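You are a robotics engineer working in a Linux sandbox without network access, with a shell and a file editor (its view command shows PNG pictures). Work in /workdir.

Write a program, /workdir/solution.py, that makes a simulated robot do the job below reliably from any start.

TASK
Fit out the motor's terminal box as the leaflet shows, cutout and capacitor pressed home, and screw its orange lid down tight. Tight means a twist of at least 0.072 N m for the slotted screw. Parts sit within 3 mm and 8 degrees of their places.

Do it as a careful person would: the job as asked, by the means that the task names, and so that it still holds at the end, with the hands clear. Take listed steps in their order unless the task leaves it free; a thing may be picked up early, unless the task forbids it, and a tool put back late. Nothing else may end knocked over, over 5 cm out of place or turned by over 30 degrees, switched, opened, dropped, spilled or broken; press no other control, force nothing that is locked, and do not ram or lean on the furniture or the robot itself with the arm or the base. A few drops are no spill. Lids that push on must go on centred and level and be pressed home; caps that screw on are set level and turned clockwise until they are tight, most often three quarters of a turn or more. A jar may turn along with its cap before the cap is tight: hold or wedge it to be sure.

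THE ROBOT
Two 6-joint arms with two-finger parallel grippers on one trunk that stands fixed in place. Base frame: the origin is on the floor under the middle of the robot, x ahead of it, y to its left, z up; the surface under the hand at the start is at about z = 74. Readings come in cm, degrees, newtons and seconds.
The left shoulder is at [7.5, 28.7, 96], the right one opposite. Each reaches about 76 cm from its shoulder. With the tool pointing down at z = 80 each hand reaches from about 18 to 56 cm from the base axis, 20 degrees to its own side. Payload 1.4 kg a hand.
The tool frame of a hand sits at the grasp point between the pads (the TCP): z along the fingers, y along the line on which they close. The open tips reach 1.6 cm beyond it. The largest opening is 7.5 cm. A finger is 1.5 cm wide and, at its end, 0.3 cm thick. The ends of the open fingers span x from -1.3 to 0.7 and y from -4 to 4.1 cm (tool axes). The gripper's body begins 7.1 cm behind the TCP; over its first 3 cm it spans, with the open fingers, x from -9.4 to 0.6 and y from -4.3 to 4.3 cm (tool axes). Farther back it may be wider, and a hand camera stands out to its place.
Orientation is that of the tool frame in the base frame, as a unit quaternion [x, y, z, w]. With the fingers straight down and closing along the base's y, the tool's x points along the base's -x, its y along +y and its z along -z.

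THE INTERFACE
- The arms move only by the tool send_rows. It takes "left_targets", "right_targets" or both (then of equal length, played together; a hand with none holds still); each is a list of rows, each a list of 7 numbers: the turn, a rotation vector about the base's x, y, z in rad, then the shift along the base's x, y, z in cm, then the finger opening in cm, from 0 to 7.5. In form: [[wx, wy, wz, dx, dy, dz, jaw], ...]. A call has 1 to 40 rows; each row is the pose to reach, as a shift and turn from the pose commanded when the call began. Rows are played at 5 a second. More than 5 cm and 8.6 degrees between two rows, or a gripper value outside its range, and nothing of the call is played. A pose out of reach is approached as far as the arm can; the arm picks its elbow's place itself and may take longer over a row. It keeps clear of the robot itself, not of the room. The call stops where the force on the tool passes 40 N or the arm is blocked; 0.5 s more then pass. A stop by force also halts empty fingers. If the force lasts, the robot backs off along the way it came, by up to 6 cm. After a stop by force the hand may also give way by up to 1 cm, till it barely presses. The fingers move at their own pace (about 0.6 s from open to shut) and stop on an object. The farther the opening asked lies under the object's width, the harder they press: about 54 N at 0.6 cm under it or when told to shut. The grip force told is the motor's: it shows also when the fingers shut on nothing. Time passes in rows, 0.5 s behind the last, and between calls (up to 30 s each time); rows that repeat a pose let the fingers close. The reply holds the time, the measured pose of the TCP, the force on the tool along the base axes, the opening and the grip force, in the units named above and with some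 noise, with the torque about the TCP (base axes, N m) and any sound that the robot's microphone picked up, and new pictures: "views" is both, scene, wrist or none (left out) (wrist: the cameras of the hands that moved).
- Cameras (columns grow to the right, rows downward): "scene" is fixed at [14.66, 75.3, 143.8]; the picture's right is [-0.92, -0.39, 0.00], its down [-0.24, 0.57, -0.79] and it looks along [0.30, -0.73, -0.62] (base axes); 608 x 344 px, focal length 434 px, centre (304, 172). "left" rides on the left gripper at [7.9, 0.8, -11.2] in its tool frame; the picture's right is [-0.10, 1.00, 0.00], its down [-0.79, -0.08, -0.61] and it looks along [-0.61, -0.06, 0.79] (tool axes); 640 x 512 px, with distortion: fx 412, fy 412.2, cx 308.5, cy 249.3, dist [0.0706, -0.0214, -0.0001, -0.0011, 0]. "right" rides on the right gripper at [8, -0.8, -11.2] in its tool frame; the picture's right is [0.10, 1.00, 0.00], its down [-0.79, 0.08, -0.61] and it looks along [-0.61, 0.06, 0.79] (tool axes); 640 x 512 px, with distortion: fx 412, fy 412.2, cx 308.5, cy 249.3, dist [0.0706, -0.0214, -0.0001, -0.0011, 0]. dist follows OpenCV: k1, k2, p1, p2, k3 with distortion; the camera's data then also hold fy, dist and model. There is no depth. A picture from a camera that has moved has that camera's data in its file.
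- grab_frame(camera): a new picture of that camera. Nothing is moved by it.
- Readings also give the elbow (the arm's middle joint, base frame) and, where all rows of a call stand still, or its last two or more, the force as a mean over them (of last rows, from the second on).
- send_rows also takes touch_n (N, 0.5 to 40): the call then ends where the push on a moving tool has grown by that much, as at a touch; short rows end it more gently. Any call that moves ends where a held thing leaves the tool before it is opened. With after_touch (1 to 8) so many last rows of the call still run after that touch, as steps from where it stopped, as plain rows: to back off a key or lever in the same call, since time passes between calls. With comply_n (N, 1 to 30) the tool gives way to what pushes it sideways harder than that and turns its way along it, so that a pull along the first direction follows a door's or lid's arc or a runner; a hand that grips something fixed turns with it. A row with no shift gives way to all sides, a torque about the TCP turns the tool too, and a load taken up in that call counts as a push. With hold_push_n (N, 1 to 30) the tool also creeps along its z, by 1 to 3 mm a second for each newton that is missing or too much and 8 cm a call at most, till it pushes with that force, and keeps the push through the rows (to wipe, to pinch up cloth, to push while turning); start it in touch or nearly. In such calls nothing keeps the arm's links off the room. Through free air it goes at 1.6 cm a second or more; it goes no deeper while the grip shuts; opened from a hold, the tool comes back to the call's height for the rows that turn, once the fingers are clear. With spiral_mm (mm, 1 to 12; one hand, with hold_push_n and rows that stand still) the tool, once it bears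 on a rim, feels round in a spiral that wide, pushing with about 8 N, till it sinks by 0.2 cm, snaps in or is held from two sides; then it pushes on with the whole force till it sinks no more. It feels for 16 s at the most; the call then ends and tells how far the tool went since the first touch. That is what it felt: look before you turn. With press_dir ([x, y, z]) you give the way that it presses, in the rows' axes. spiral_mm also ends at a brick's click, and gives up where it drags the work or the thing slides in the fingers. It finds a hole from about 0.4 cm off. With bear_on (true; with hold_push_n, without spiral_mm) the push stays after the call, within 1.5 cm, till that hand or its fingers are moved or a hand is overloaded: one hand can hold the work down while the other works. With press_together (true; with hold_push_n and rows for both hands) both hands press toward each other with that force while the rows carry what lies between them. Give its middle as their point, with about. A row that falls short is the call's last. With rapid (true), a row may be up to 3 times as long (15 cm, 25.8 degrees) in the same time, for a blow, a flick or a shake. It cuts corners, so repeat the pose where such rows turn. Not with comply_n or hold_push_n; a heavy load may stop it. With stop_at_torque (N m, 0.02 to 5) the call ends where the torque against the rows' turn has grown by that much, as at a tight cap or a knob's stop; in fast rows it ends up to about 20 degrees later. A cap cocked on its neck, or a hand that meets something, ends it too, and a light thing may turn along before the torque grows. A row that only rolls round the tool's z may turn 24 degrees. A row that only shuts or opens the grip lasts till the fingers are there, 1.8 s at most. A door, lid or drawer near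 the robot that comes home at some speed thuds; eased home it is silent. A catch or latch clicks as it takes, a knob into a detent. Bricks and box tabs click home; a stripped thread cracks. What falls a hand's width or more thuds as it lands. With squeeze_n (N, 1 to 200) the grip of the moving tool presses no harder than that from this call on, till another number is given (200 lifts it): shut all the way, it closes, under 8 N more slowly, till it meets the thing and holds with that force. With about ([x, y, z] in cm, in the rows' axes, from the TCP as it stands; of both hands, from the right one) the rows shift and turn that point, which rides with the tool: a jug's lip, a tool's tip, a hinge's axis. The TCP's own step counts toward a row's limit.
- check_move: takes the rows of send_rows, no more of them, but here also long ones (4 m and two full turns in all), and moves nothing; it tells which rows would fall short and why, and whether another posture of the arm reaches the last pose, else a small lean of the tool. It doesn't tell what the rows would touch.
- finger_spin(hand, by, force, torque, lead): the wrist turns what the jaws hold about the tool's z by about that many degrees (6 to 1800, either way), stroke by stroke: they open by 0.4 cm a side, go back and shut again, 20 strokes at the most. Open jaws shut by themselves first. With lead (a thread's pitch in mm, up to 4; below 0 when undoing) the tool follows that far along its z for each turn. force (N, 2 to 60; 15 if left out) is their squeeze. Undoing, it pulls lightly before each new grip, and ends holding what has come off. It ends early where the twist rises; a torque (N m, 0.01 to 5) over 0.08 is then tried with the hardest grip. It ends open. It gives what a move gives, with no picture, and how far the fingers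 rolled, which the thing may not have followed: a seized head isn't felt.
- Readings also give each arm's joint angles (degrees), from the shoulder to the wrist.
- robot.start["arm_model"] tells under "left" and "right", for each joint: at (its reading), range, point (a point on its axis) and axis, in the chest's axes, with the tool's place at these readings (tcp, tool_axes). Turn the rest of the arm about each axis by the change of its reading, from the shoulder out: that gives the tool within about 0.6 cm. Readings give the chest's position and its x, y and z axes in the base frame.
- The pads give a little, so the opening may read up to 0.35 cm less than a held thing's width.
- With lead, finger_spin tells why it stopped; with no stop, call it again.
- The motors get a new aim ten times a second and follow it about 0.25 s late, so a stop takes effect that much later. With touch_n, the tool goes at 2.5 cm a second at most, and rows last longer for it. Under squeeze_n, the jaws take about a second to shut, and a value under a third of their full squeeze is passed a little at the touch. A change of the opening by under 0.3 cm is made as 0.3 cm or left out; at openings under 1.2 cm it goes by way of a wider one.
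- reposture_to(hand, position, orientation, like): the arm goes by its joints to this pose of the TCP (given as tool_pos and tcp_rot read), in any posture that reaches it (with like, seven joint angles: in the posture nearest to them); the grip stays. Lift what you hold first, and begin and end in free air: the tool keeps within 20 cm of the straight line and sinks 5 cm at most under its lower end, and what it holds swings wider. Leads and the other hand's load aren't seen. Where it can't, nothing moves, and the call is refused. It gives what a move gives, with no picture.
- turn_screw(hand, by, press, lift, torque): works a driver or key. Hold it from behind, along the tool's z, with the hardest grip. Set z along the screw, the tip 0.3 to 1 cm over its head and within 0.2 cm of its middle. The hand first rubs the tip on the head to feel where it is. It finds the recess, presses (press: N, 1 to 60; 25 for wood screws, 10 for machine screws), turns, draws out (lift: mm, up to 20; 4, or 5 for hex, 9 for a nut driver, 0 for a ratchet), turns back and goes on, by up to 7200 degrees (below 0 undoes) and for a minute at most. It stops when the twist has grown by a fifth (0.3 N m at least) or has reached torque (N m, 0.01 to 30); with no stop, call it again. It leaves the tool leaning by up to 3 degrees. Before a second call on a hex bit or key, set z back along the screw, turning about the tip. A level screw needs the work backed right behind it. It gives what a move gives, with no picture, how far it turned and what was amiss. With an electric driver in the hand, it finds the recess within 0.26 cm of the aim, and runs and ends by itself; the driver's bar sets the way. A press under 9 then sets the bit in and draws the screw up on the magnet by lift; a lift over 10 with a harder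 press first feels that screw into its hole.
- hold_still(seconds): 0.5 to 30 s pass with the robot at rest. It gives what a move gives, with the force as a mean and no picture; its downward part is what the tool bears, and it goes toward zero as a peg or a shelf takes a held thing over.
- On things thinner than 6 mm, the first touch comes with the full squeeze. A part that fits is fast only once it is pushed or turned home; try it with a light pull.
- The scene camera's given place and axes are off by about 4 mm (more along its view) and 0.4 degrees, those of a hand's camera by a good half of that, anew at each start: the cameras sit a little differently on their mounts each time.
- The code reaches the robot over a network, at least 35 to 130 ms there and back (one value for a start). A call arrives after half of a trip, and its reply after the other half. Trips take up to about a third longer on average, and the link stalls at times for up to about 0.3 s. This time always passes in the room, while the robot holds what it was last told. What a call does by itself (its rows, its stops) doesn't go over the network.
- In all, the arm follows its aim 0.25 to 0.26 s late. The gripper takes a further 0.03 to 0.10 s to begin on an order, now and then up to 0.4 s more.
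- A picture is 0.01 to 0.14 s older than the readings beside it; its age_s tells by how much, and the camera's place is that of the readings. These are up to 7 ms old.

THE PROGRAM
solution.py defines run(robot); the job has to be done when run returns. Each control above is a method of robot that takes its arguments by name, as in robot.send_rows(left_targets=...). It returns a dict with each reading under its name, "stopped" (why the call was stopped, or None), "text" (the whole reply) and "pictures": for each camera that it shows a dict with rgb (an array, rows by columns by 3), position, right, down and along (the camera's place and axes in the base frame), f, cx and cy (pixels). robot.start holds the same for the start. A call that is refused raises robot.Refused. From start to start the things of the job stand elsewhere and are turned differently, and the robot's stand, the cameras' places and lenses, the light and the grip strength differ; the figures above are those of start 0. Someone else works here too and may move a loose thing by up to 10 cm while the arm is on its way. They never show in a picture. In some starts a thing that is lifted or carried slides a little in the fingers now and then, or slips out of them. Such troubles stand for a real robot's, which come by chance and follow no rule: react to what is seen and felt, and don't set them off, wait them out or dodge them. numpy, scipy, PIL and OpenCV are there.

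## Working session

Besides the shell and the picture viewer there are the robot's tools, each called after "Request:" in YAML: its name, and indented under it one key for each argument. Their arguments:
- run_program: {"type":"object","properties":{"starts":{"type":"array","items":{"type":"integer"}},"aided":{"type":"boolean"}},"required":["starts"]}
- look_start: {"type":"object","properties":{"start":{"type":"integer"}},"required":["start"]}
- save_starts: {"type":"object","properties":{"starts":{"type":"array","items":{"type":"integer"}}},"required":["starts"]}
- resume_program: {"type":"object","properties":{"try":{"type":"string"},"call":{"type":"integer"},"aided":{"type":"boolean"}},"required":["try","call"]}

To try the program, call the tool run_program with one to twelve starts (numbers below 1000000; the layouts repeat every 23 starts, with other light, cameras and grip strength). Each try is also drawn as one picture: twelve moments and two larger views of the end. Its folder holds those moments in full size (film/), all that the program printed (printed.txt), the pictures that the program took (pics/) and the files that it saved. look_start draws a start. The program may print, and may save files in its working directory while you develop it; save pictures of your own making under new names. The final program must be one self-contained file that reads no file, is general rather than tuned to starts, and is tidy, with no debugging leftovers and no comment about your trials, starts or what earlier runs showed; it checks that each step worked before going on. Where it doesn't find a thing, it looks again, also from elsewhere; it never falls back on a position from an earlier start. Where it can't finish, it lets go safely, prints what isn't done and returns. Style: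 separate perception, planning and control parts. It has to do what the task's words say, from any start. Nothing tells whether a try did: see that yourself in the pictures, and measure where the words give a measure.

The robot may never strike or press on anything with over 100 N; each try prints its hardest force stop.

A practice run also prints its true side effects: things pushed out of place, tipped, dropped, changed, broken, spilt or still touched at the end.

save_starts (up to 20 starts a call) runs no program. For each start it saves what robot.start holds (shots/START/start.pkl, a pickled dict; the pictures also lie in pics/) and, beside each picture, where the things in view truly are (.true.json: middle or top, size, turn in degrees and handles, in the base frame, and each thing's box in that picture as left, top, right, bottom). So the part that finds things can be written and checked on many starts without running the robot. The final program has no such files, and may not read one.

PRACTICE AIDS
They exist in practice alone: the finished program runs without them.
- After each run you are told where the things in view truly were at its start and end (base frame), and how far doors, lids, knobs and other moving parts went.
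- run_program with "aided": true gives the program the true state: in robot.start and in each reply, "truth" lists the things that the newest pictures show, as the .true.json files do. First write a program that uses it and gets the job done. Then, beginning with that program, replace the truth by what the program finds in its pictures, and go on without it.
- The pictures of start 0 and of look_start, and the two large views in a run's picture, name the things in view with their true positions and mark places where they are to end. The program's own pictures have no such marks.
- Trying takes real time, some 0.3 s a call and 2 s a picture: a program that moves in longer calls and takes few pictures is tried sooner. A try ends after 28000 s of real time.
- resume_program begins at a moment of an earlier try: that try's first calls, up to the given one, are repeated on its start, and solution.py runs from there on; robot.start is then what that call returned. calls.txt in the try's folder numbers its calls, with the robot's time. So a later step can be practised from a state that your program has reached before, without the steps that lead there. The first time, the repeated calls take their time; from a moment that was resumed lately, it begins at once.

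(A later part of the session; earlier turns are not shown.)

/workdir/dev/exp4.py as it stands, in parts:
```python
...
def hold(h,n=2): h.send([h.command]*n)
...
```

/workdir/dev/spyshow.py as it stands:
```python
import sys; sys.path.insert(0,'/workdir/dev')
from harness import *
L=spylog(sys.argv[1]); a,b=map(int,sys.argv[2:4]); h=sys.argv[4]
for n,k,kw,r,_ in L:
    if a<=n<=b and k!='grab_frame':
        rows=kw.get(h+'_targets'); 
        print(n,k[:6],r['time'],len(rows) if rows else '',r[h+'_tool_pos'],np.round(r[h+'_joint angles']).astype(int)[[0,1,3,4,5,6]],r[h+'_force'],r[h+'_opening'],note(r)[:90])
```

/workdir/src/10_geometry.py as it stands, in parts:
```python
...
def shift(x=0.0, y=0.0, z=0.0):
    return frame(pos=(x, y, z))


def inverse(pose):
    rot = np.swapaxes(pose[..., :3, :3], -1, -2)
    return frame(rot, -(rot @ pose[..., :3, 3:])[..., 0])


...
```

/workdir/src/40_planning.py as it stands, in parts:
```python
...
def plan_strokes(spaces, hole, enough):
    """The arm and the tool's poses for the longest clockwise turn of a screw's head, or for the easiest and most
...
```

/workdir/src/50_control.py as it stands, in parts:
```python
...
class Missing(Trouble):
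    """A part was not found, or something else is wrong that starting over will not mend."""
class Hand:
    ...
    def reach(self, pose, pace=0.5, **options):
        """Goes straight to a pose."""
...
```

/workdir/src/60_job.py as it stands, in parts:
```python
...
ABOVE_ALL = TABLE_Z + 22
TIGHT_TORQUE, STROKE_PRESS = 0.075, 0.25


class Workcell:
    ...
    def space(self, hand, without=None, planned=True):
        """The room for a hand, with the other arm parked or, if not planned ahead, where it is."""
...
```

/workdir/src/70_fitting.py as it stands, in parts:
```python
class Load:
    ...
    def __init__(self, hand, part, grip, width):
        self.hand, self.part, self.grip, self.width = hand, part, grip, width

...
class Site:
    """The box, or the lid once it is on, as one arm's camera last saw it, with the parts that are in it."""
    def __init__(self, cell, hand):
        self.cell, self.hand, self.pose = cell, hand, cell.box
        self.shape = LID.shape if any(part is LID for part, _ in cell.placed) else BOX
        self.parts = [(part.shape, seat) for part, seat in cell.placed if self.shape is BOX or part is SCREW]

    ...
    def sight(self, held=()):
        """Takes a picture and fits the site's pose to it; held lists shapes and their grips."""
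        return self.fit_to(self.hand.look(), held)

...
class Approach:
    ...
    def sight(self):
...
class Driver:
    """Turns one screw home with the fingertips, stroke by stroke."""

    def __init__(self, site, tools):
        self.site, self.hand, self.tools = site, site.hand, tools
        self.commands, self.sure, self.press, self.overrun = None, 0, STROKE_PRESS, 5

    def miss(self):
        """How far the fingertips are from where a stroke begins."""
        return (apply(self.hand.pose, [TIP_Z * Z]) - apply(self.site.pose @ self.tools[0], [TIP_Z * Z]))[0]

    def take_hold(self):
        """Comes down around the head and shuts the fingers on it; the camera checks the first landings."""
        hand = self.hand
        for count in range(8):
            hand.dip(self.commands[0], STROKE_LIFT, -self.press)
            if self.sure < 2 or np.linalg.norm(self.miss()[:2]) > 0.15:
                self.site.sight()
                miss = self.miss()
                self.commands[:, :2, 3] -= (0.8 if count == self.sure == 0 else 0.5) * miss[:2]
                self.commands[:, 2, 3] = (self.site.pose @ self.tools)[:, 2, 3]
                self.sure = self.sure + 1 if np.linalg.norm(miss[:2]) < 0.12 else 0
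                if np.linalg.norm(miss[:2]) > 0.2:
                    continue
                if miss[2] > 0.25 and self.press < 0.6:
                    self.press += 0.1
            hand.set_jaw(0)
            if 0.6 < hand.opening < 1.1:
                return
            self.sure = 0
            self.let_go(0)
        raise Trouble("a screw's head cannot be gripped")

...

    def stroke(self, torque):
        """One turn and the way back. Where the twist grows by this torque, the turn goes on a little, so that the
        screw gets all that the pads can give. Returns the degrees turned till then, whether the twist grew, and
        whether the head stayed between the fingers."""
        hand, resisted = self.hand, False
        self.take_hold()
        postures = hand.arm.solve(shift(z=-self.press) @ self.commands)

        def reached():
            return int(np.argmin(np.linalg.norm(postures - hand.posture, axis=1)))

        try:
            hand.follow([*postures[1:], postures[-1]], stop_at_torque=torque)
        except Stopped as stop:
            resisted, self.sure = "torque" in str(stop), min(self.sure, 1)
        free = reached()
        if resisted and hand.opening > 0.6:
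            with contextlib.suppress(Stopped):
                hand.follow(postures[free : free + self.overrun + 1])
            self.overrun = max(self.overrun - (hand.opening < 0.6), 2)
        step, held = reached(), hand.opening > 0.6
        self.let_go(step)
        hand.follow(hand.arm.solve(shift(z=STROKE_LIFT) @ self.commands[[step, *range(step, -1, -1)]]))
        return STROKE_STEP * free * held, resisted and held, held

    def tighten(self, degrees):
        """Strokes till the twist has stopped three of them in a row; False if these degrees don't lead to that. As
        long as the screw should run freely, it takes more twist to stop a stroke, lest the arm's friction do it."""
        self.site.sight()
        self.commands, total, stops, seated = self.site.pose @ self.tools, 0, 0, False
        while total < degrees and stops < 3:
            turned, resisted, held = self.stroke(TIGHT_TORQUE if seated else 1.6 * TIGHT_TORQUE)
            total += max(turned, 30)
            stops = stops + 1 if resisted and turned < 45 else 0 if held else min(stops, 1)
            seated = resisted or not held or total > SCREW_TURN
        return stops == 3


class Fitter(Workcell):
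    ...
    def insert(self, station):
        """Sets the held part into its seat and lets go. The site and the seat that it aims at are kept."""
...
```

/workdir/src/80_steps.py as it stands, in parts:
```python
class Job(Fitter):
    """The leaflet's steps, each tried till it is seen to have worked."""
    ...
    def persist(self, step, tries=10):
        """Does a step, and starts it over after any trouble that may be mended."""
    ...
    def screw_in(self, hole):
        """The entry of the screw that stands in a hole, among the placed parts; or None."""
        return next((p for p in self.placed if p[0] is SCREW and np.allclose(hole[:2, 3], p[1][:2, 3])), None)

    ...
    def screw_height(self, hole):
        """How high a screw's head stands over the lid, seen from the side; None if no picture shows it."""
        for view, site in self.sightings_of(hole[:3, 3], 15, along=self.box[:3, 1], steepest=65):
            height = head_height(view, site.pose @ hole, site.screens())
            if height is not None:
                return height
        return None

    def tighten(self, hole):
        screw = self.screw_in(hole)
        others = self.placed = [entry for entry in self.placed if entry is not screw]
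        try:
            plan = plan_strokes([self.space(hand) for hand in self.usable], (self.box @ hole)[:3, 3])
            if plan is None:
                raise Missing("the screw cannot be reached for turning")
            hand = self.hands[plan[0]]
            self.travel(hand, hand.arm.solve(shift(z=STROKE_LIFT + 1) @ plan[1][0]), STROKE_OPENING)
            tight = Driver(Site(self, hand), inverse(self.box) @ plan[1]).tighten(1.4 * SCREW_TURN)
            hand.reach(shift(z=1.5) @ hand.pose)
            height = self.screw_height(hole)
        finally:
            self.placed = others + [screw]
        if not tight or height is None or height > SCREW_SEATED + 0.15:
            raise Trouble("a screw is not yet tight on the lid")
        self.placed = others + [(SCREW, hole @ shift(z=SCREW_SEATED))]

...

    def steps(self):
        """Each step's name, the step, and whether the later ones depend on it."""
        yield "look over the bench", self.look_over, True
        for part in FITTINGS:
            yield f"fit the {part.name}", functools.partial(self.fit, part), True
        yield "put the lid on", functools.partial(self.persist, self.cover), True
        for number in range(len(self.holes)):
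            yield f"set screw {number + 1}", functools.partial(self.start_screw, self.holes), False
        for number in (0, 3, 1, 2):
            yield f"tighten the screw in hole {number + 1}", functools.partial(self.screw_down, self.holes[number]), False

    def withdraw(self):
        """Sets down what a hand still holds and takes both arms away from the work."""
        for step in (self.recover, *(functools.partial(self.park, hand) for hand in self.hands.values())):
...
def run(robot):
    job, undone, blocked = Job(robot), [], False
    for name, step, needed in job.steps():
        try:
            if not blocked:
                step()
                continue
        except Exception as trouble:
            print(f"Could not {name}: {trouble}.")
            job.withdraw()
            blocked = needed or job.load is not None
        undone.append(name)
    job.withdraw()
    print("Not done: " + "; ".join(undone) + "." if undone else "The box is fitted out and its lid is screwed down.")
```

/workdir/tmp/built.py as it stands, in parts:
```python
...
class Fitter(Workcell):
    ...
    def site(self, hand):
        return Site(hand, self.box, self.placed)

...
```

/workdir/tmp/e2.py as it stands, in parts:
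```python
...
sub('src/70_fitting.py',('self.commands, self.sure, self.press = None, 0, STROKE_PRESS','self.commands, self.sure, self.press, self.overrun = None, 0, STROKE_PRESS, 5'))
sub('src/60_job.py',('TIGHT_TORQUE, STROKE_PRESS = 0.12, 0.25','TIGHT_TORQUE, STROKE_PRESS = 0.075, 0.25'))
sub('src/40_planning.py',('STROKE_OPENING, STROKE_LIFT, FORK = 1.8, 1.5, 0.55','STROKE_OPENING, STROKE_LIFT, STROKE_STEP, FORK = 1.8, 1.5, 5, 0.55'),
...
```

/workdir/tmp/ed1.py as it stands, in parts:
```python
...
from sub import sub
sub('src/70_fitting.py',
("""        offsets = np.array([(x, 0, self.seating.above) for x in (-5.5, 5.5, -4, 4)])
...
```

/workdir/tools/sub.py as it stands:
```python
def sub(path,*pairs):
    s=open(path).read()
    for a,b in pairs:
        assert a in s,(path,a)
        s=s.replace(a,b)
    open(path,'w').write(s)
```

View /workdir/tmp/a.png

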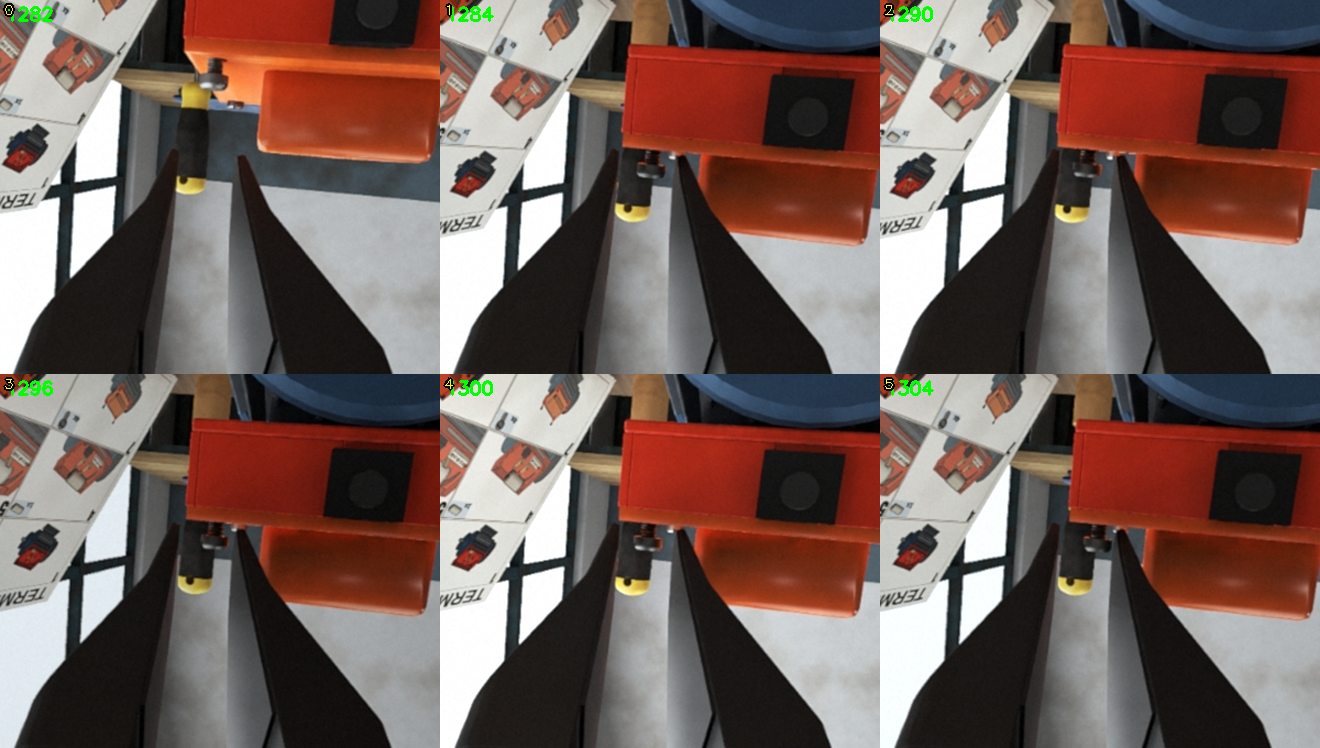

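```bash
cd /workdir/dev; sed -n 1277,1306p ../runs/091_start203/calls.txt | tr '\n' ';'; python spyshow.py 091_start203 1277 1312 right | cut -c1-190
```

```text
1277 2691.8 s send_rows;1278 2693.4 s send_rows;1279 2694.9 s send_rows;1280 2699.4 s send_rows;1281 2703.0 s send_rows;1282 2703.0 s grab_frame;1283 2707.2 s send_rows;1284 2707.2 s grab_frame;1285 2708.7 s send_rows;1286 2712.7 s send_rows;1287 2713.6 s send_rows;1288 2716.6 s send_rows;1289 2720.2 s send_rows;1290 2720.2 s grab_frame;1291 2724.3 s send_rows;1292 2724.3 s grab_frame;1293 2728.4 s send_rows;1294 2728.4 s grab_frame;1295 2732.6 s send_rows;1296 2732.7 s grab_frame;1297 2736.8 s send_rows;1298 2736.8 s grab_frame;1299 2741.1 s send_rows;1300 2741.1 s grab_frame;1301 2745.2 s send_rows;1302 2745.3 s grab_frame;1303 2749.4 s send_rows;1304 2749.4 s grab_frame;1305 2751.4 s send_rows;1306 2752.3 s send_rows;1277 send_r 2691.8  [20.25, -47.37, 107.08] [-49 -24 105  70  92  -1] [-0.3, 0.0, -0.3] 7.48 
1278 send_r 2693.4  [20.24, -47.37, 107.08] [-49 -24 105  70  92  -1] [-0.2, 0.5, 0.0] 7.48 
1279 send_r 2694.9 1 [20.25, -47.37, 107.08] [-49 -24 105  70  92  -1] [-0.1, 0.5, -0.2] 1.83 
1280 send_r 2699.4 20 [56.14, -26.51, 104.74] [ -4  27  65  50  56 -34] [-0.4, -0.6, 0.6] 1.83 
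1281 send_r 2703.0 15 [59.74, -0.94, 93.15] [ 19  57  45  38  42 -44] [-1.0, -0.8, 0.4] 1.83 
1283 send_r 2707.2 15 [59.88, -0.96, 90.45] [ 19  56  53  30  42 -43] [1.0, -0.1, 0.6] 1.83 
1285 send_r 2708.7 1 [59.77, -0.89, 90.41] [ 19  56  54  29  42 -43] [-0.7, -0.1, 0.7] 0.78 
1286 send_r 2712.7 11 [58.95, -0.6, 90.74] [ 28  39  89 -10  86  -4] [-1.7, -1.4, 2.6] 0.78 
1287 send_r 2713.6 1 [58.99, -0.58, 90.82] [28 39 89 -9 86 -4] [0.1, -0.6, -0.1] 1.77 
1288 send_r 2716.6 12 [59.49, -0.79, 92.08] [ 19  55  52  32  43 -43] [-2.9, -0.9, -0.4] 1.77 
1289 send_r 2720.2 15 [59.74, -1.03, 90.43] [ 19  56  53  30  43 -43] [0.2, 1.3, 1.3] 1.77 
1291 send_r 2724.3 15 [59.49, -1.17, 90.42] [ 19  55  56  28  42 -43] [0.2, -0.1, 0.7] 1.77 
1293 send_r 2728.4 15 [59.71, -1.32, 90.42] [ 18  56  54  30  42 -44] [-0.6, -1.0, 0.0] 1.77 
1295 send_r 2732.6 15 [59.93, -1.23, 90.5] [ 18  56  53  30  42 -43] [0.4, -0.2, 0.4] 1.77 
1297 send_r 2736.8 15 [59.64, -1.22, 90.54] [ 19  55  54  30  43 -43] [-1.1, 0.0, -1.1] 1.77 
1299 send_r 2741.1 15 [59.7, -1.22, 90.44] [ 18  56  54  29  42 -43] [-0.3, -0.2, 0.5] 1.77 
1301 send_r 2745.2 15 [59.93, -1.13, 90.44] [ 18  56  53  30  42 -43] [-1.5, 0.7, -0.1] 1.77 
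1303 send_r 2749.4 15 [60.06, -1.02, 90.45] [ 19  57  52  30  42 -43] [1.4, -0.4, 0.9] 1.77 
1305 send_r 2751.4 4 [60.06, -1.1, 93.28] [ 18  56  46  36  42 -43] [1.4, -0.1, -0.5] 1.77 
1306 send_r 2752.3 2 [60.06, -1.1, 93.26] [ 18  56  46  36  42 -43] [0.5, 0.4, -0.1] 1.77 
1307 send_r 2754.2 3 [60.1, -1.1, 95.37] [ 18  57  41  41  42 -43] [-1.3, -0.4, 0.4] 1.77 
1308 send_r 2756.2 7 [59.78, -0.95, 93.42] [ 19  57  45  38  42 -44] [-2.7, -0.6, -0.2] 1.77 
1310 send_r 2760.4 15 [59.9, -0.87, 90.48] [ 19  56  53  29  43 -43] [0.4, -1.1, 0.4] 1.77 
1312 send_r 2762.0 1 [59.73, -0.82, 90.41] [ 19  56  53  30  42 -43] [-2.0, -0.6, 0.1] 0.78 
```

```bash
cd /workdir; cat > tmp/ed3.py <<'EOF'
import sys; sys.path.insert(0,'tools')
from sub import sub
sub('src/60_job.py',("TIGHT_TORQUE, STROKE_PRESS = 0.075, 0.25\n","TIGHT_TORQUE, STROKE_PRESS, FIRM_PRESS = 0.075, 0.25, 0.55\n"))
sub('src/70_fitting.py',
('''    def __init__(self, site, tools):
        self.site, self.hand, self.tools = site, site.hand, tools
        self.commands, self.sure, self.press, self.overrun = None, 0, STROKE_PRESS, 5

''','''    def __init__(self, site, tools, seated):
        self.site, self.hand, self.tools, self.seated = site, site.hand, tools, seated
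        self.commands, self.sure, self.press, self.overrun = None, 0, STROKE_PRESS, 5

    def depth(self):
        """How far under the lid's face the fingertips are commanded: a seated head gives them less to hold."""
        return max(self.press, FIRM_PRESS * self.seated)

'''),
("STROKE_LIFT, -self.press)","STROKE_LIFT, -self.depth())"),
("                if np.linalg.norm(miss[:2]) > 0.2:\n","                if np.linalg.norm(miss[:2]) > 0.2 + 0.02 * count:\n"),
("def stroke(self, torque):","def stroke(self, torque):"),
("shift(z=-self.press) @ self.commands)","shift(z=-self.depth()) @ self.commands)"),
("""        self.commands, total, stops, seated = self.site.pose @ self.tools, 0, 0, False
""","""        self.commands, total, stops = self.site.pose @ self.tools, 0, 0
"""),
("TIGHT_TORQUE if seated else","TIGHT_TORQUE if self.seated else"),
("            seated = resisted or not held or total > SCREW_TURN\n","            self.seated = resisted or not held or total > SCREW_TURN\n"),
)
sub('src/80_steps.py',
('''    def tighten(self, hole):
        screw = self.screw_in(hole)
        others = self.placed = [entry for entry in self.placed if entry is not screw]
        try:
            plan = plan_strokes([self.space(hand) for hand in self.usable], (self.box @ hole)[:3, 3])
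''','''    def tighten(self, hole, seated=False):
        """Turns the screw in a hole till it is felt to be tight and seen to be down on the lid."""
        screw = self.screw_in(hole)
        if screw is None:
            raise Missing("there is no screw in that hole")
        others = self.placed = [entry for entry in self.placed if entry is not screw]
        try:
            plan = plan_strokes([self.space(hand) for hand in self.usable], (self.box @ hole)[:3, 3], 40 if seated else 195)
'''),
('''            tight = Driver(Site(self, hand), inverse(self.box) @ plan[1]).tighten(1.4 * SCREW_TURN)
            hand.reach(shift(z=1.5) @ hand.pose)
            height = self.screw_height(hole)
''','''            tight = Driver(Site(self, hand), inverse(self.box) @ plan[1], seated).tighten(360 if seated else 1.4 * SCREW_TURN)
            hand.reach(shift(z=1.5) @ hand.pose)
            height = (screw[1] - hole)[2, 3] if seated else self.screw_height(hole)
'''),
('''            yield f"tighten the screw in hole {number + 1}", functools.partial(self.screw_down, self.holes[number]), False
''','''            yield f"tighten the screw in hole {number + 1}", functools.partial(self.screw_down, self.holes[number]), False
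        for number in (2, 0, 1, 3):
            yield f"go over the screw in hole {number + 1} again", functools.partial(self.nip_up, self.holes[number]), False
'''),
('''    def steps(self):
''','''    def nip_up(self, hole):
        """Tightens a screw once more, as the lid settles while the others are done up."""
        self.persist(functools.partial(self.tighten, hole, seated=True), 2)

    def steps(self):
'''))
EOF
python tmp/ed3.py; sed -n 262,345p src/70_fitting.py; grep -n "SCREW_STANDS, SCREW_SEATED\|SCREW_SEATED =" src/*.py
```

```text
                return
        raise Trouble("the lid does not go onto the box")


class Driver:
    """Turns one screw home with the fingertips, stroke by stroke."""

    def __init__(self, site, tools, seated):
        self.site, self.hand, self.tools, self.seated = site, site.hand, tools, seated
        self.commands, self.sure, self.press, self.overrun = None, 0, STROKE_PRESS, 5

    def depth(self):
        """How far under the lid's face the fingertips are commanded: a seated head gives them less to hold."""
        return max(self.press, FIRM_PRESS * self.seated)

    def miss(self):
        """How far the fingertips are from where a stroke begins."""
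        return (apply(self.hand.pose, [TIP_Z * Z]) - apply(self.site.pose @ self.tools[0], [TIP_Z * Z]))[0]

    def take_hold(self):
        """Comes down around the head and shuts the fingers on it; the camera checks the first landings."""
        hand = self.hand
        for count in range(8):
            hand.dip(self.commands[0], STROKE_LIFT, -self.depth())
            if self.sure < 2 or np.linalg.norm(self.miss()[:2]) > 0.15:
                self.site.sight()
                miss = self.miss()
                self.commands[:, :2, 3] -= (0.8 if count == self.sure == 0 else 0.5) * miss[:2]
                self.commands[:, 2, 3] = (self.site.pose @ self.tools)[:, 2, 3]
                self.sure = self.sure + 1 if np.linalg.norm(miss[:2]) < 0.12 else 0
                if np.linalg.norm(miss[:2]) > 0.2 + 0.02 * count:
                    continue
                if miss[2] > 0.25 and self.press < 0.6:
                    self.press += 0.1
            hand.set_jaw(0)
            if 0.6 < hand.opening < 1.1:
                return
            self.sure = 0
            self.let_go(0)
        raise Trouble("a screw's head cannot be gripped")

    def let_go(self, step):
        """Opens the fingers at a step of the stroke. Shut ones rise first, lest they wedge between head and hood."""
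        if self.hand.opening < 0.6:
            self.hand.follow([self.hand.arm.solve(shift(z=STROKE_LIFT) @ self.commands[step])] * 3)
        self.hand.set_jaw(STROKE_OPENING)

    def stroke(self, torque):
        """One turn and the way back. Where the twist grows by this torque, the turn goes on a little, so that the
        screw gets all that the pads can give. Returns the degrees turned till then, whether the twist grew, and
        whether the head stayed between the fingers."""
        hand, resisted = self.hand, False
        self.take_hold()
        postures = hand.arm.solve(shift(z=-self.depth()) @ self.commands)

        def reached():
            return int(np.argmin(np.linalg.norm(postures - hand.posture, axis=1)))

        try:
            hand.follow([*postures[1:], postures[-1]], stop_at_torque=torque)
        except Stopped as stop:
            resisted, self.sure = "torque" in str(stop), min(self.sure, 1)
        free = reached()
        if resisted and hand.opening > 0.6:
            with contextlib.suppress(Stopped):
                hand.follow(postures[free : free + self.overrun + 1])
            self.overrun = max(self.overrun - (hand.opening < 0.6), 2)
        step, held = reached(), hand.opening > 0.6
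        self.let_go(step)
        hand.follow(hand.arm.solve(shift(z=STROKE_LIFT) @ self.commands[[step, *range(step, -1, -1)]]))
        return STROKE_STEP * free * held, resisted and held, held

    def tighten(self, degrees):
        """Strokes till the twist has stopped three of them in a row; False if these degrees don't lead to that. As
        long as the screw should run freely, it takes more twist to stop a stroke, lest the arm's friction do it."""
        self.site.sight()
        self.commands, total, stops = self.site.pose @ self.tools, 0, 0
        while total < degrees and stops < 3:
            turned, resisted, held = self.stroke(TIGHT_TORQUE if self.seated else 1.6 * TIGHT_TORQUE)
            total += max(turned, 30)
            stops = stops + 1 if resisted and turned < 45 else 0 if held else min(stops, 1)
            self.seated = resisted or not held or total > SCREW_TURN
        return stops == 3

src/25_parts.py:100:LID_PLAY, SCREW_STANDS, SCREW_SEATED, THREAD_PITCH = 0.12, 0.56, 0.05, 0.08
```

```bash
cd /workdir; cat > tmp/ed4.py <<'EOF'
import sys; sys.path.insert(0,'tools')
from sub import sub
sub('src/70_fitting.py',
('''    def __init__(self, site, tools, seated):
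        self.site, self.hand, self.tools, self.seated = site, site.hand, tools, seated
''','''    def __init__(self, site, tools):
        self.site, self.hand, self.tools, self.seated = site, site.hand, tools, False
'''),
('''    def tighten(self, degrees):
        """Strokes till the twist has stopped three of them in a row; False if these degrees don't lead to that. As
        long as the screw should run freely, it takes more twist to stop a stroke, lest the arm's friction do it."""
        self.site.sight()
        self.commands, total, stops = self.site.pose @ self.tools, 0, 0
        while total < degrees and stops < 3:
''','''    def tighten(self, free_run):
        """Strokes till the twist has stopped three of them in a row; returns whether it came to that. For the degrees
        that the screw should run freely, it takes more twist to stop a stroke, lest the arm's friction do it."""
        self.site.sight()
        self.commands, self.seated, total, stops = self.site.pose @ self.tools, not free_run, 0, 0
        while total < 1.2 * free_run + 450 and stops < 3:
'''),
("or total > SCREW_TURN\n","or total > free_run\n"))
sub('src/80_steps.py',
('''    def tighten(self, hole, seated=False):
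        """Turns the screw in a hole till it is felt to be tight and seen to be down on the lid."""
        screw = self.screw_in(hole)
        if screw is None:
            raise Missing("there is no screw in that hole")
''','''    def tighten(self, hole):
        """Turns the screw in a hole till it is felt to be tight, and looks that it is down if it wasn't before."""
        screw, seat = self.screw_in(hole), hole @ shift(z=SCREW_SEATED)
        down = np.allclose(screw[1], seat)
'''),
("40 if seated else 195","40 if down else 195"),
('''            tight = Driver(Site(self, hand), inverse(self.box) @ plan[1], seated).tighten(360 if seated else 1.4 * SCREW_TURN)
''','''            tight = Driver(Site(self, hand), inverse(self.box) @ plan[1]).tighten(0 if down else SCREW_TURN)
'''),
("(screw[1] - hole)[2, 3] if seated else","SCREW_SEATED if down else"),
("others + [(SCREW, hole @ shift(z=SCREW_SEATED))]","others + [(SCREW, seat)]"),
('''    def nip_up(self, hole):
        """Tightens a screw once more, as the lid settles while the others are done up."""
        self.persist(functools.partial(self.tighten, hole, seated=True), 2)

''',''),
('''        for number in (0, 3, 1, 2):
''','''        for number in (0, 3, 1, 2) + (2, 0, 1, 3):
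'''),
('''        for number in (2, 0, 1, 3):
            yield f"go over the screw in hole {number + 1} again", functools.partial(self.nip_up, self.holes[number]), False
''',''),
('''        """Each step's name, the step, and whether the later ones depend on it."""
''','''        """Each step's name, the step, and whether the later ones depend on it. The screws are tightened crosswise,
        and all once more at the end, as they may settle while the others are done up."""
'''),
('''    job, undone, blocked = Job(robot), [], False
    for name, step, needed in job.steps():
        try:
            if not blocked:
                step()
                continue
''','''    job, done, blocked = Job(robot), {}, False
    for name, step, needed in job.steps():
        done[name] = False
        try:
            if not blocked:
                step()
                done[name] = True
'''),
('''        undone.append(name)
    job.withdraw()
''','''    job.withdraw()
    undone = [name for name in done if not done[name]]
'''))
EOF
python tmp/ed4.py; sed -n 148,230p src/80_steps.py
```

```text
                return height
        return None

    def tighten(self, hole):
        """Turns the screw in a hole till it is felt to be tight, and looks that it is down if it wasn't before."""
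        screw, seat = self.screw_in(hole), hole @ shift(z=SCREW_SEATED)
        down = np.allclose(screw[1], seat)
        others = self.placed = [entry for entry in self.placed if entry is not screw]
        try:
            plan = plan_strokes([self.space(hand) for hand in self.usable], (self.box @ hole)[:3, 3], 40 if down else 195)
            if plan is None:
                raise Missing("the screw cannot be reached for turning")
            hand = self.hands[plan[0]]
            self.travel(hand, hand.arm.solve(shift(z=STROKE_LIFT + 1) @ plan[1][0]), STROKE_OPENING)
            tight = Driver(Site(self, hand), inverse(self.box) @ plan[1]).tighten(0 if down else SCREW_TURN)
            hand.reach(shift(z=1.5) @ hand.pose)
            height = SCREW_SEATED if down else self.screw_height(hole)
        finally:
            self.placed = others + [screw]
        if not tight or height is None or height > SCREW_SEATED + 0.15:
            raise Trouble("a screw is not yet tight on the lid")
        self.placed = others + [(SCREW, seat)]

    def screw_down(self, hole):
        """Tightens the screw in a hole. If that fails and it turns out not to be there, it is set anew."""
        for last in (False, False, True):
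            if not self.screw_in(hole):
                self.start_screw([hole])
            try:
                return self.persist(functools.partial(self.tighten, hole), 2)
            except Trouble as trouble:
                if last or isinstance(trouble, Missing):
                    raise
            self.recover()
            screw = self.screw_in(hole)
            self.placed = [entry for entry in self.placed if entry is not screw]
            if self.seated(SCREW, None, screw[1]) is None:
                self.lost.append((self.box @ hole)[:3, 3])
            else:
                self.placed.append(screw)

    def steps(self):
        """Each step's name, the step, and whether the later ones depend on it. The screws are tightened crosswise,
        and all once more at the end, as they may settle while the others are done up."""
        yield "look over the bench", self.look_over, True
        for part in FITTINGS:
            yield f"fit the {part.name}", functools.partial(self.fit, part), True
        yield "put the lid on", functools.partial(self.persist, self.cover), True
        for number in range(len(self.holes)):
            yield f"set screw {number + 1}", functools.partial(self.start_screw, self.holes), False
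        for number in (0, 3, 1, 2) + (2, 0, 1, 3):
            yield f"tighten the screw in hole {number + 1}", functools.partial(self.screw_down, self.holes[number]), False

    def withdraw(self):
        """Sets down what a hand still holds and takes both arms away from the work."""
        for step in (self.recover, *(functools.partial(self.park, hand) for hand in self.hands.values())):
            try:
                self.persist(step, 3)
            except Exception as trouble:
                print(f"While withdrawing: {trouble}.")


def run(robot):
    job, done, blocked = Job(robot), {}, False
    for name, step, needed in job.steps():
        done[name] = False
        try:
            if not blocked:
                step()
                done[name] = True
        except Exception as trouble:
            print(f"Could not {name}: {trouble}.")
            job.withdraw()
            blocked = needed or job.load is not None
    job.withdraw()
    undone = [name for name in done if not done[name]]
    print("Not done: " + "; ".join(undone) + "." if undone else "The box is fitted out and its lid is screwed down.")
```

```bash
cd /workdir; for s in 8 31 54 77 100 146 169 192; do for d in runs/*_start$s; do [ -f $d/log.txt ] && grep -q "PLAN.*grommet" $d/log.txt && { echo $d; awk '/===== fit the grommet/,/===== put the lid/' $d/log.txt | grep "PLAN\|TROUBLE\|put down\|=====" | cut -c1-190 | tail -7; }; done; done 2>/dev/null | tail -60; grep -n "^def plan_rake" -A32 src/40_planning.py; grep -n "^def plan_fetch" -A25 src/40_planning.py
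```

```text
[220 t=404] PLAN none grommet [59.76  1.99]
[222 t=409] PLAN none grommet [59.76  1.99]
[225 t=421] PLAN none grommet [59.76  1.99]
[227 t=429] PLAN none grommet [59.76  1.99]
[231 t=445] TROUBLE the grommet lies where it cannot be gripped
runs/067_start54
[208 t=388] ===== fit the grommet
[213 t=404] PLAN none grommet [59.85  1.95]
[215 t=436] PLAN none grommet [59.85  1.95]
[219 t=476] PLAN none grommet [59.85  1.95]
[221 t=508] PLAN none grommet [59.85  1.95]
[223 t=540] TROUBLE the grommet lies where it cannot be gripped
runs/070_start77
[218 t=449] PLAN grommet [60.03  2.64] rest 0 score 0.71 right stop [33.47 -2.09] lean -59 cost 27.1 ASKEW tilt 44 yaw 27 o 3.7 true ([60.0, 2.9, 74.9], 0, -166.0)
[229 t=494] TROUBLE the fingers did not close on the grommet as they should
[234 t=504] PLAN none grommet [59.32  3.96]
[237 t=542] PLAN none grommet [59.32  3.96]
[240 t=581] PLAN none grommet [59.32  3.96]
[243 t=620] PLAN none grommet [59.32  3.96]
[247 t=661] TROUBLE the grommet lies where it cannot be gripped
runs/073_start77
[206 t=428] PLAN grommet [59.92  1.82] rest 0 score 0.71 right stop [33.47 -2.09] lean -60 cost 17.9 ASKEW tilt 50 yaw 33 o 3.7 true ([60.0, 1.8, 74.9], 0, 178.0)
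[209 t=467] PLAN RAKE grommet [59.92  1.82] right cost 28.5 slack 0.7 lean -66 stroke [ 2.19 -1.84  0.  ] tip [59.31  2.94 76.24] true ([60.0, 1.8, 74.9], 0, 178.0)
[222 t=521] PLAN RAKE grommet [59.98  1.36] right cost 28.3 slack 0.0 lean -61 stroke [-0.5  -2.84  0.  ] tip [60.53  2.8  76.27] true ([60.0, 1.6, 74.9], 0, 178.0)
[235 t=574] PLAN RAKE grommet [59.54 -0.37] right cost 15.4 slack 0.0 lean -54 stroke [ 1.14 -6.46  0.  ] tip [59.74  1.09 76.22] true ([59.6, -0.1, 74.9], 0, -179.0)
[252 t=634] PLAN grommet [60.05 -3.9 ] rest 0 score 1.05 right stop [33.47 -2.09] lean -32 cost 4.3 ASKEW tilt 22 yaw 4 o 3.7 true ([60.1, -3.7, 74.9], 0, 178.0)
[268 t=683] TROUBLE stopped in row 4 (right hand): the held thing left the tool; the commanded pose is now the measured one
[274 t=691] PLAN grommet [33.72 -2.09] rest 0 score 1.06 right final lean -25 cost 7.4  true ([33.7, -2.3, 74.9], 0, 142.0)
runs/070_start100
[251 t=596] PLAN grommet [59.67  2.99] rest 0 score 0.70 right stop [33.44 -2.01] lean -59 cost 22.2 ASKEW tilt 45 yaw 18 o 3.7 true ([59.7, 3.2, 74.9], 0, -157.0)
[261 t=641] TROUBLE the fingers did not close on the grommet as they should
[266 t=651] PLAN none grommet [59.53  3.51]
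[268 t=683] PLAN none grommet [59.53  3.51]
[271 t=720] PLAN none grommet [59.53  3.51]
[274 t=759] PLAN none grommet [59.53  3.51]
[276 t=792] TROUBLE the grommet lies where it cannot be gripped
runs/077_start146
[394 t=838] PLAN RAKE grommet [60.33  0.98] right cost 21.7 slack 0.0 lean -61 stroke [ 1.42 -2.46  0.  ] tip [60.03  2.39 76.26] true ([60.6, 1.3, 74.9], 0, 177.0)
[410 t=896] PLAN RAKE grommet [60.72  1.01] right cost 18.4 slack 0.0 lean -58 stroke [1.8  3.12 0.  ] tip [60.06 -0.77 76.01] true ([60.7, 1.0, 74.9], 0, 176.0)
[425 t=951] PLAN none grommet [61.26  2.89]
[427 t=983] PLAN none grommet [61.26  2.89]
[429 t=1016] PLAN none grommet [61.26  2.89]
[432 t=1054] PLAN none grommet [61.26  2.89]
[432 t=1054] TROUBLE the grommet lies where it cannot be gripped
runs/085_start169
[239 t=484] PLAN RAKE grommet [60.03  1.52] right cost 26.1 slack 0.0 lean -66 stroke [ 1.4  -2.42  0.  ] tip [59.75  2.97 76.25] true ([60.1, 1.9, 74.9], 0, 178.0)
[252 t=536] PLAN RAKE grommet [60.12  1.32] right cost 24.3 slack 0.0 lean -61 stroke [ 0.52 -2.93  0.  ] tip [60.27  2.78 76.26] true ([60.2, 1.7, 74.9], 0, 178.0)
[266 t=590] PLAN RAKE grommet [60.04  0.16] right cost 11.4 slack 0.0 lean -57 stroke [-5.01 -8.68  0.  ] tip [61.05  1.61 76.27] true ([60.3, 0.3, 74.9], 0, -179.0)
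[289 t=656] PLAN grommet [56.9  -5.66] rest 0 score 1.05 right stop [34.4  -2.03] lean 33 cost 4.3 ASKEW tilt 27 yaw 4 o 3.0 true ([57.1, -5.5, 74.9], 0, -165.0)
[307 t=710] put down [34.57 -2.06]
[311 t=714] PLAN grommet [34.57 -2.22] rest 0 score 1.00 right final lean -25 cost 7.3  true ([34.7, -2.3, 74.9], 0, -151.0)
[343 t=760] ===== put the lid on
runs/087_start192
[307 t=862] PLAN none grommet [59.96  3.2 ]
[320 t=909] TROUBLE the fingers did not close on the grommet as they should
[326 t=920] PLAN none grommet [59.54  4.05]
[328 t=952] PLAN none grommet [59.54  4.05]
[331 t=989] PLAN none grommet [59.54  4.05]
[334 t=1027] PLAN none grommet [59.54  4.05]
[334 t=1027] TROUBLE the grommet lies where it cannot be gripped
528:def plan_rake(thing, spaces, clutter, rng, drifts=()):
529-    """A move that rakes a part towards a free place at which it is easier to grip, and not back against the
530-    directions of earlier ones if that can be helped; or None."""
531-    here, body = thing.pose[:3, 3], apply(thing.pose, carried_balls(thing.part, np.eye(4))[:, :3]) + 0.3 * Z
532-    room, inland, headroom = spaces[0].distance(body, 2).min(), clutter.inland(here), DECK.distance(here[None] + 8 * Z)[0]
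533-    shifts, efforts = [], []
534-    for ahead in rz(np.arange(0, 360, 20)) @ X:
535-        options = []
536-        for length in range(1, 14):
537-            if spaces[0].distance(body + length * ahead, 2).min() < min(room, 1.0) - 0.2:
538-                break
539-            if DECK.distance(here[None] + length * ahead + 8 * Z)[0] < min(headroom, 3.0) - 0.1:
540-                break
541-            if length % 3 == 1 and length > 1 and clutter.inland(here + length * ahead) >= min(inland, thing.part.radius + 4):
542-                options.append((0.3 * length + 8 * (1 - grip_chance(thing, here + length * ahead, spaces)), length))
543-        if options and min(options)[0] < 8.5:
544-            efforts.append(min(options)[0] + sum(8 * max(-ahead @ drift, 0) for drift in drifts))
545-            shifts.append(min(options)[1] * ahead)
546-    kinds = [Rakes(thing, space, shifts, efforts) for space in spaces if shifts]
547-    options = [option for kind in kinds for option in cheapest_ways(kind, rng.uniform(*kind.bounds, (15000, 7)), rng)]
548-    if not options:
549-        return None
550-    cost, way, kind = min(options, key=first)
551-    (tool,), (stroke,), _ = kind.poses(way[None])
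552-    move = Move(kind.space.name, inverse(thing.pose) @ tool, 0.0, None, False, cost)
553-    move.opening, move.stroke = kind.fork, stroke
554-    return move
555-
556-
557-def plan_topple(thing, spaces, clutter, rng):
558-    """A move that tips a standing screw over, by a short stroke at the height of its shank; or None."""
559-    lying = Thing(SCREW, 0, shift(*thing.pose[:3, 3]))
560-    move = plan_rake(lying, spaces, clutter, rng)
462:def plan_fetch(thing, stops, spaces, rng):
463-    """A move that brings a part which cannot be gripped squarely to a better place on the bench; or None."""
464-    stops = [on_bench(thing.part, shift(z=0.3) @ s.pose) for s in stops if np.linalg.norm((s.pose - thing.pose)[:2, 3]) > 5]
465-    widths = np.unique(all_grasps(thing.part).width)
466-    kinds = [Pinches(thing, *choice) for choice in itertools.product(spaces, widths, (1.6, 2.6))]
467-    options = [option for kind in kinds for option in kind.best(rng)]
468-    for anyhow, (cost, way, kind) in itertools.product((False, True), sorted(options, key=first)[:16]):
469-        (tool,), (grip,), _ = kind.poses(way[None])
470-        choices = [any_way_up(stop, thing.part, grip, kind.width) for stop in stops] if anyhow else stops
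471-        stop, sink = easiest_stop(choices, kind.space, grip, kind.width), kind.sinks(tool)
472-        if stop:
473-            move = Move(kind.space.name, inverse(thing.pose) @ shift(z=sink) @ tool, kind.width, stop, False, cost)
474-            move.grip, move.opening, move.askew, move.sink = grip, kind.opening, True, sink
475-            return move
476-    return None
477-
478-
479-class Rakes:
480-    """Ways to rake a part along the bench: with the flat of the shut fingertips or, as a screw would roll off that,
481-    with both of them as a fork. Each way is the number of one of the given shifts, the tool's turn (about the
482-    vertical, down from it and about itself), its height as a share of the greatest, the gap to the part that it
483-    starts with, and the share of the shift that it makes."""
484-
485-    steps = (6, 50, 40, 60, 2, 2, 2)
486-
487-    def __init__(self, thing, space, shifts, efforts):
```

```bash
cd /workdir; grep -n "^class Pinches" -A95 src/40_planning.py; grep -n "^class Rakes" -A75 src/40_planning.py
```

```text
418:class Pinches:
419-    """Ways to pinch a lying part askew. Each is a square grasp's number, the shares of the greatest tilt and yaw
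420-    by which the tool is turned away from that, and how far the jaws push the part along the bench as they shut."""
421-
422-    steps = (12, 1, 1, 2)
423-
424-    def __init__(self, thing, space, width, spare):
425-        self.thing, self.space, self.width, self.opening = thing, space, width, min(width + spare, FULL_OPENING)
426-        self.crowded = Space(space.arm, space.obstacles + part_obstacles(thing.part, thing.pose))
427-        self.grasps = all_grasps(thing.part)
428-        squares, balls = thing.pose @ self.grasps.tool, hand_balls(space.name, width)
429-        clear = (apply(squares, balls[:, :3])[..., 2] - balls[:, 3])[:, balls[:, 2] < -7].min(1) > TABLE_Z + 0.5
430-        self.level = np.flatnonzero(clear & (self.grasps.width == width) & (np.abs(squares[:, 2, 1]) < 0.3))
431-        self.bounds = (0, -1, -1, -1), (len(self.level) - 1, 1, 1, 1)
432-
433-    def poses(self, ways):
434-        """The shut tool's poses with the fingertips clear of the bench, the grips that result, and their costs."""
435-        part, chosen, (tilt, yaw, push) = self.thing.part, self.level[ways[:, 0].astype(int)], ways[:, 1:].T
436-        square, most = self.thing.pose @ self.grasps.tool[chosen], {LID: (18, 28), SCREW: (16, 50)}.get(part, (58, 50))
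437-        facing, pivot = rz(heading(square[:, :3, 1].T)), apply(square, [Z])[:, 0]
438-        turn = rz(most[1] * yaw) @ facing @ ry(most[0] * tilt) @ np.swapaxes(facing, 1, 2)
439-        tools = frame(turn, pivot) @ frame(pos=-pivot) @ square
440-        lowest = apply(tools, finger_shape(self.width).points)[..., 2].min(1)
441-        back = frame(pos=np.outer(np.maximum(TABLE_Z - lowest, 0) / np.minimum(tools[:, 2, 2], -0.1), Z))
442-        tools, grips = tools @ back, inverse(self.grasps.tool[chosen] @ back)
443-        tools[:, :2, 3] += push[:, None] * unit(tools[:, :2, 1])
444-        depth = apply(grips, part.holds[0][2][:1])[:, 0, 2] * (part is not LID)
445-        cost = self.grasps.cost[chosen] + 5 * (tilt**2 + yaw**2 + push**2) + 8 * np.maximum(depth - 1.2, 0) + lean_cost(tools) / 2
446-        return tools, grips, np.where(depth < TIP_Z + 0.1, cost + self.space.strain(self.space.arm.solve(tools)), np.inf)
447-
448-    def sinks(self, tools):
449-        return (self.opening - self.width) / 2 * np.abs(tools[..., 2, 1])
450-
451-    def costs(self, ways, penalty):
452-        tools, _, cost = self.poses(ways)
453-        low, high = (frame(pos=np.outer(self.sinks(tools) + z, Z)) @ tools for z in (0.3, BENCH_RISE))
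454-        cost += sum(self.crowded.work_cost(raised, self.opening, 0.25, penalty) for raised in (low, high)) / 2
455-        cost[~self.space.in_view(high, self.thing.pose[:3, 3] + Z / 2)] += penalty
456-        return cost + self.space.work_cost(tools, self.width, -0.05, penalty) + self.opening - self.width
457-
458-    def best(self, rng):
459-        return cheapest_ways(self, rng.uniform(*self.bounds, (25000, 4)) * (1, 1, 1, 0.3), rng) if len(self.level) else []
460-
461-
462-def plan_fetch(thing, stops, spaces, rng):
463-    """A move that brings a part which cannot be gripped squarely to a better place on the bench; or None."""
464-    stops = [on_bench(thing.part, shift(z=0.3) @ s.pose) for s in stops if np.linalg.norm((s.pose - thing.pose)[:2, 3]) > 5]
465-    widths = np.unique(all_grasps(thing.part).width)
466-    kinds = [Pinches(thing, *choice) for choice in itertools.product(spaces, widths, (1.6, 2.6))]
467-    options = [option for kind in kinds for option in kind.best(rng)]
468-    for anyhow, (cost, way, kind) in itertools.product((False, True), sorted(options, key=first)[:16]):
469-        (tool,), (grip,), _ = kind.poses(way[None])
470-        choices = [any_way_up(stop, thing.part, grip, kind.width) for stop in stops] if anyhow else stops
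471-        stop, sink = easiest_stop(choices, kind.space, grip, kind.width), kind.sinks(tool)
472-        if stop:
473-            move = Move(kind.space.name, inverse(thing.pose) @ shift(z=sink) @ tool, kind.width, stop, False, cost)
474-            move.grip, move.opening, move.askew, move.sink = grip, kind.opening, True, sink
475-            return move
476-    return None
477-
478-
479-class Rakes:
480-    """Ways to rake a part along the bench: with the flat of the shut fingertips or, as a screw would roll off that,
481-    with both of them as a fork. Each way is the number of one of the given shifts, the tool's turn (about the
482-    vertical, down from it and about itself), its height as a share of the greatest, the gap to the part that it
483-    starts with, and the share of the shift that it makes."""
484-
485-    steps = (6, 50, 40, 60, 2, 2, 2)
486-
487-    def __init__(self, thing, space, shifts, efforts):
488-        self.space, self.shifts, self.efforts = space, np.array(shifts), np.array(efforts)
489-        self.body, self.centre = apply(thing.pose, thing.part.shape.points) - thing.pose[:3, 3], thing.pose[:3, 3]
490-        self.top = min(self.centre[2] + self.body[:, 2].max() - TABLE_Z, 3.0)
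491-        self.fork, self.highest = (FORK, 0.25) if thing.part is SCREW else (0.0, self.top - 0.1)
492-        depths = np.arange(TIP_Z, -2.5, -0.15)
493-        back, front, thick = (np.interp(-depths, -FINGER[:, 0], FINGER[:, k]) for k in (1, 2, 3))
494-        self.outline = np.vstack([np.c_[x, side * (thick + self.fork / 2), depths] for x in (back, front) for side in (-1, 1)])
495-        self.bounds = (0, -200, 0, -200, 0, 0, 0.4), (len(shifts) - 0.01, 200, 72, 200, 1, 0.8, 1)
496-
497-    def poses(self, ways):
498-        """The tool's poses just behind the part, the shifts from there on, and their costs."""
499-        chosen, (around, lean, roll, height, gap, share) = ways[:, 0].astype(int), ways[:, 1:].T
500-        tools, ahead = frame(rz(around) @ ry(lean) @ rz(roll) @ DOWN), unit(self.shifts[chosen])
501-        tools[:, 2, 3] = height * self.highest - apply(tools, finger_shape(self.fork).points)[..., 2].min(1)
502-        fingers = apply(tools, self.outline)
503-        lead = np.where(fingers[..., 2] < self.top, np.einsum("npi,ni->np", fingers, ahead), -99)
504-        touching = lead > lead.max(1, keepdims=True) - 0.4
505-        contact = np.einsum("npi,np->ni", fingers, touching / touching.sum(1, keepdims=True))
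506-        behind = gap - (ahead @ self.body.T).min(1) + lead.max(1) - np.sum(contact * ahead, 1)
507-        tools[:, :3, 3] += (self.centre - contact - behind[:, None] * ahead) * (1, 1, 0) + TABLE_Z * Z
508-        broadside = np.abs(np.sum(unit(tools[:, :2, 1]) * ahead[:, :2], 1))
509-        shifts = share[:, None] * self.shifts[chosen]
510-        start, end = (np.linalg.norm((self.centre + way - self.space.arm.base)[:, :2], axis=1) for way in (0 * shifts, shifts))
511-        cost = self.efforts[chosen] + contact[:, 2] + 2 * height + 3 * (2 - gap - share) + (lean / 55) ** 2
512-        cost += (6 * broadside**2 if self.fork else 3 - 3 * broadside) + 1.5 * (np.maximum(end, 58) - np.maximum(start, 58))
513-        return tools, shifts + gap[:, None] * ahead, cost + self.space.strain(self.space.arm.solve(tools))
479:class Rakes:
480-    """Ways to rake a part along the bench: with the flat of the shut fingertips or, as a screw would roll off that,
481-    with both of them as a fork. Each way is the number of one of the given shifts, the tool's turn (about the
482-    vertical, down from it and about itself), its height as a share of the greatest, the gap to the part that it
483-    starts with, and the share of the shift that it makes."""
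484-
485-    steps = (6, 50, 40, 60, 2, 2, 2)
486-
487-    def __init__(self, thing, space, shifts, efforts):
488-        self.space, self.shifts, self.efforts = space, np.array(shifts), np.array(efforts)
489-        self.body, self.centre = apply(thing.pose, thing.part.shape.points) - thing.pose[:3, 3], thing.pose[:3, 3]
490-        self.top = min(self.centre[2] + self.body[:, 2].max() - TABLE_Z, 3.0)
491-        self.fork, self.highest = (FORK, 0.25) if thing.part is SCREW else (0.0, self.top - 0.1)
492-        depths = np.arange(TIP_Z, -2.5, -0.15)
493-        back, front, thick = (np.interp(-depths, -FINGER[:, 0], FINGER[:, k]) for k in (1, 2, 3))
494-        self.outline = np.vstack([np.c_[x, side * (thick + self.fork / 2), depths] for x in (back, front) for side in (-1, 1)])
495-        self.bounds = (0, -200, 0, -200, 0, 0, 0.4), (len(shifts) - 0.01, 200, 72, 200, 1, 0.8, 1)
496-
497-    def poses(self, ways):
498-        """The tool's poses just behind the part, the shifts from there on, and their costs."""
499-        chosen, (around, lean, roll, height, gap, share) = ways[:, 0].astype(int), ways[:, 1:].T
500-        tools, ahead = frame(rz(around) @ ry(lean) @ rz(roll) @ DOWN), unit(self.shifts[chosen])
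501-        tools[:, 2, 3] = height * self.highest - apply(tools, finger_shape(self.fork).points)[..., 2].min(1)
502-        fingers = apply(tools, self.outline)
503-        lead = np.where(fingers[..., 2] < self.top, np.einsum("npi,ni->np", fingers, ahead), -99)
504-        touching = lead > lead.max(1, keepdims=True) - 0.4
505-        contact = np.einsum("npi,np->ni", fingers, touching / touching.sum(1, keepdims=True))
506-        behind = gap - (ahead @ self.body.T).min(1) + lead.max(1) - np.sum(contact * ahead, 1)
507-        tools[:, :3, 3] += (self.centre - contact - behind[:, None] * ahead) * (1, 1, 0) + TABLE_Z * Z
508-        broadside = np.abs(np.sum(unit(tools[:, :2, 1]) * ahead[:, :2], 1))
509-        shifts = share[:, None] * self.shifts[chosen]
510-        start, end = (np.linalg.norm((self.centre + way - self.space.arm.base)[:, :2], axis=1) for way in (0 * shifts, shifts))
511-        cost = self.efforts[chosen] + contact[:, 2] + 2 * height + 3 * (2 - gap - share) + (lean / 55) ** 2
512-        cost += (6 * broadside**2 if self.fork else 3 - 3 * broadside) + 1.5 * (np.maximum(end, 58) - np.maximum(start, 58))
513-        return tools, shifts + gap[:, None] * ahead, cost + self.space.strain(self.space.arm.solve(tools))
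514-
515-    def costs(self, ways, penalty):
516-        tools, shifts, cost = self.poses(ways)
517-        for share, height in ((0, RAKE_RISE), (0, 0.3), (0.5, 0.3), (1, 0.3)):
518-            cost += 1.5 * self.space.work_cost(frame(pos=share * shifts + height * Z) @ tools, self.fork, 0.1, penalty)
519-        return cost + 6 * ~self.space.in_view(shift(z=RAKE_RISE) @ tools, self.centre + Z / 2)
520-
521-
522-def grip_chance(thing, place, spaces):
523-    """For which share of the turns that it may get a part can be gripped squarely at a place."""
524-    stations = [on_bench(thing.part, thing.part.resting(thing.rest, place, yaw)) for yaw in range(0, 360, 52)]
525-    return np.mean([any(np.isfinite(s.costs(space, all_grasps(thing.part), True)).any() for space in spaces) for s in stations])
526-
527-
528-def plan_rake(thing, spaces, clutter, rng, drifts=()):
529-    """A move that rakes a part towards a free place at which it is easier to grip, and not back against the
530-    directions of earlier ones if that can be helped; or None."""
531-    here, body = thing.pose[:3, 3], apply(thing.pose, carried_balls(thing.part, np.eye(4))[:, :3]) + 0.3 * Z
532-    room, inland, headroom = spaces[0].distance(body, 2).min(), clutter.inland(here), DECK.distance(here[None] + 8 * Z)[0]
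533-    shifts, efforts = [], []
534-    for ahead in rz(np.arange(0, 360, 20)) @ X:
535-        options = []
536-        for length in range(1, 14):
537-            if spaces[0].distance(body + length * ahead, 2).min() < min(room, 1.0) - 0.2:
538-                break
539-            if DECK.distance(here[None] + length * ahead + 8 * Z)[0] < min(headroom, 3.0) - 0.1:
540-                break
541-            if length % 3 == 1 and length > 1 and clutter.inland(here + length * ahead) >= min(inland, thing.part.radius + 4):
542-                options.append((0.3 * length + 8 * (1 - grip_chance(thing, here + length * ahead, spaces)), length))
543-        if options and min(options)[0] < 8.5:
544-            efforts.append(min(options)[0] + sum(8 * max(-ahead @ drift, 0) for drift in drifts))
545-            shifts.append(min(options)[1] * ahead)
546-    kinds = [Rakes(thing, space, shifts, efforts) for space in spaces if shifts]
547-    options = [option for kind in kinds for option in cheapest_ways(kind, rng.uniform(*kind.bounds, (15000, 7)), rng)]
548-    if not options:
549-        return None
550-    cost, way, kind = min(options, key=first)
551-    (tool,), (stroke,), _ = kind.poses(way[None])
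552-    move = Move(kind.space.name, inverse(thing.pose) @ tool, 0.0, None, False, cost)
553-    move.opening, move.stroke = kind.fork, stroke
554-    return move
```

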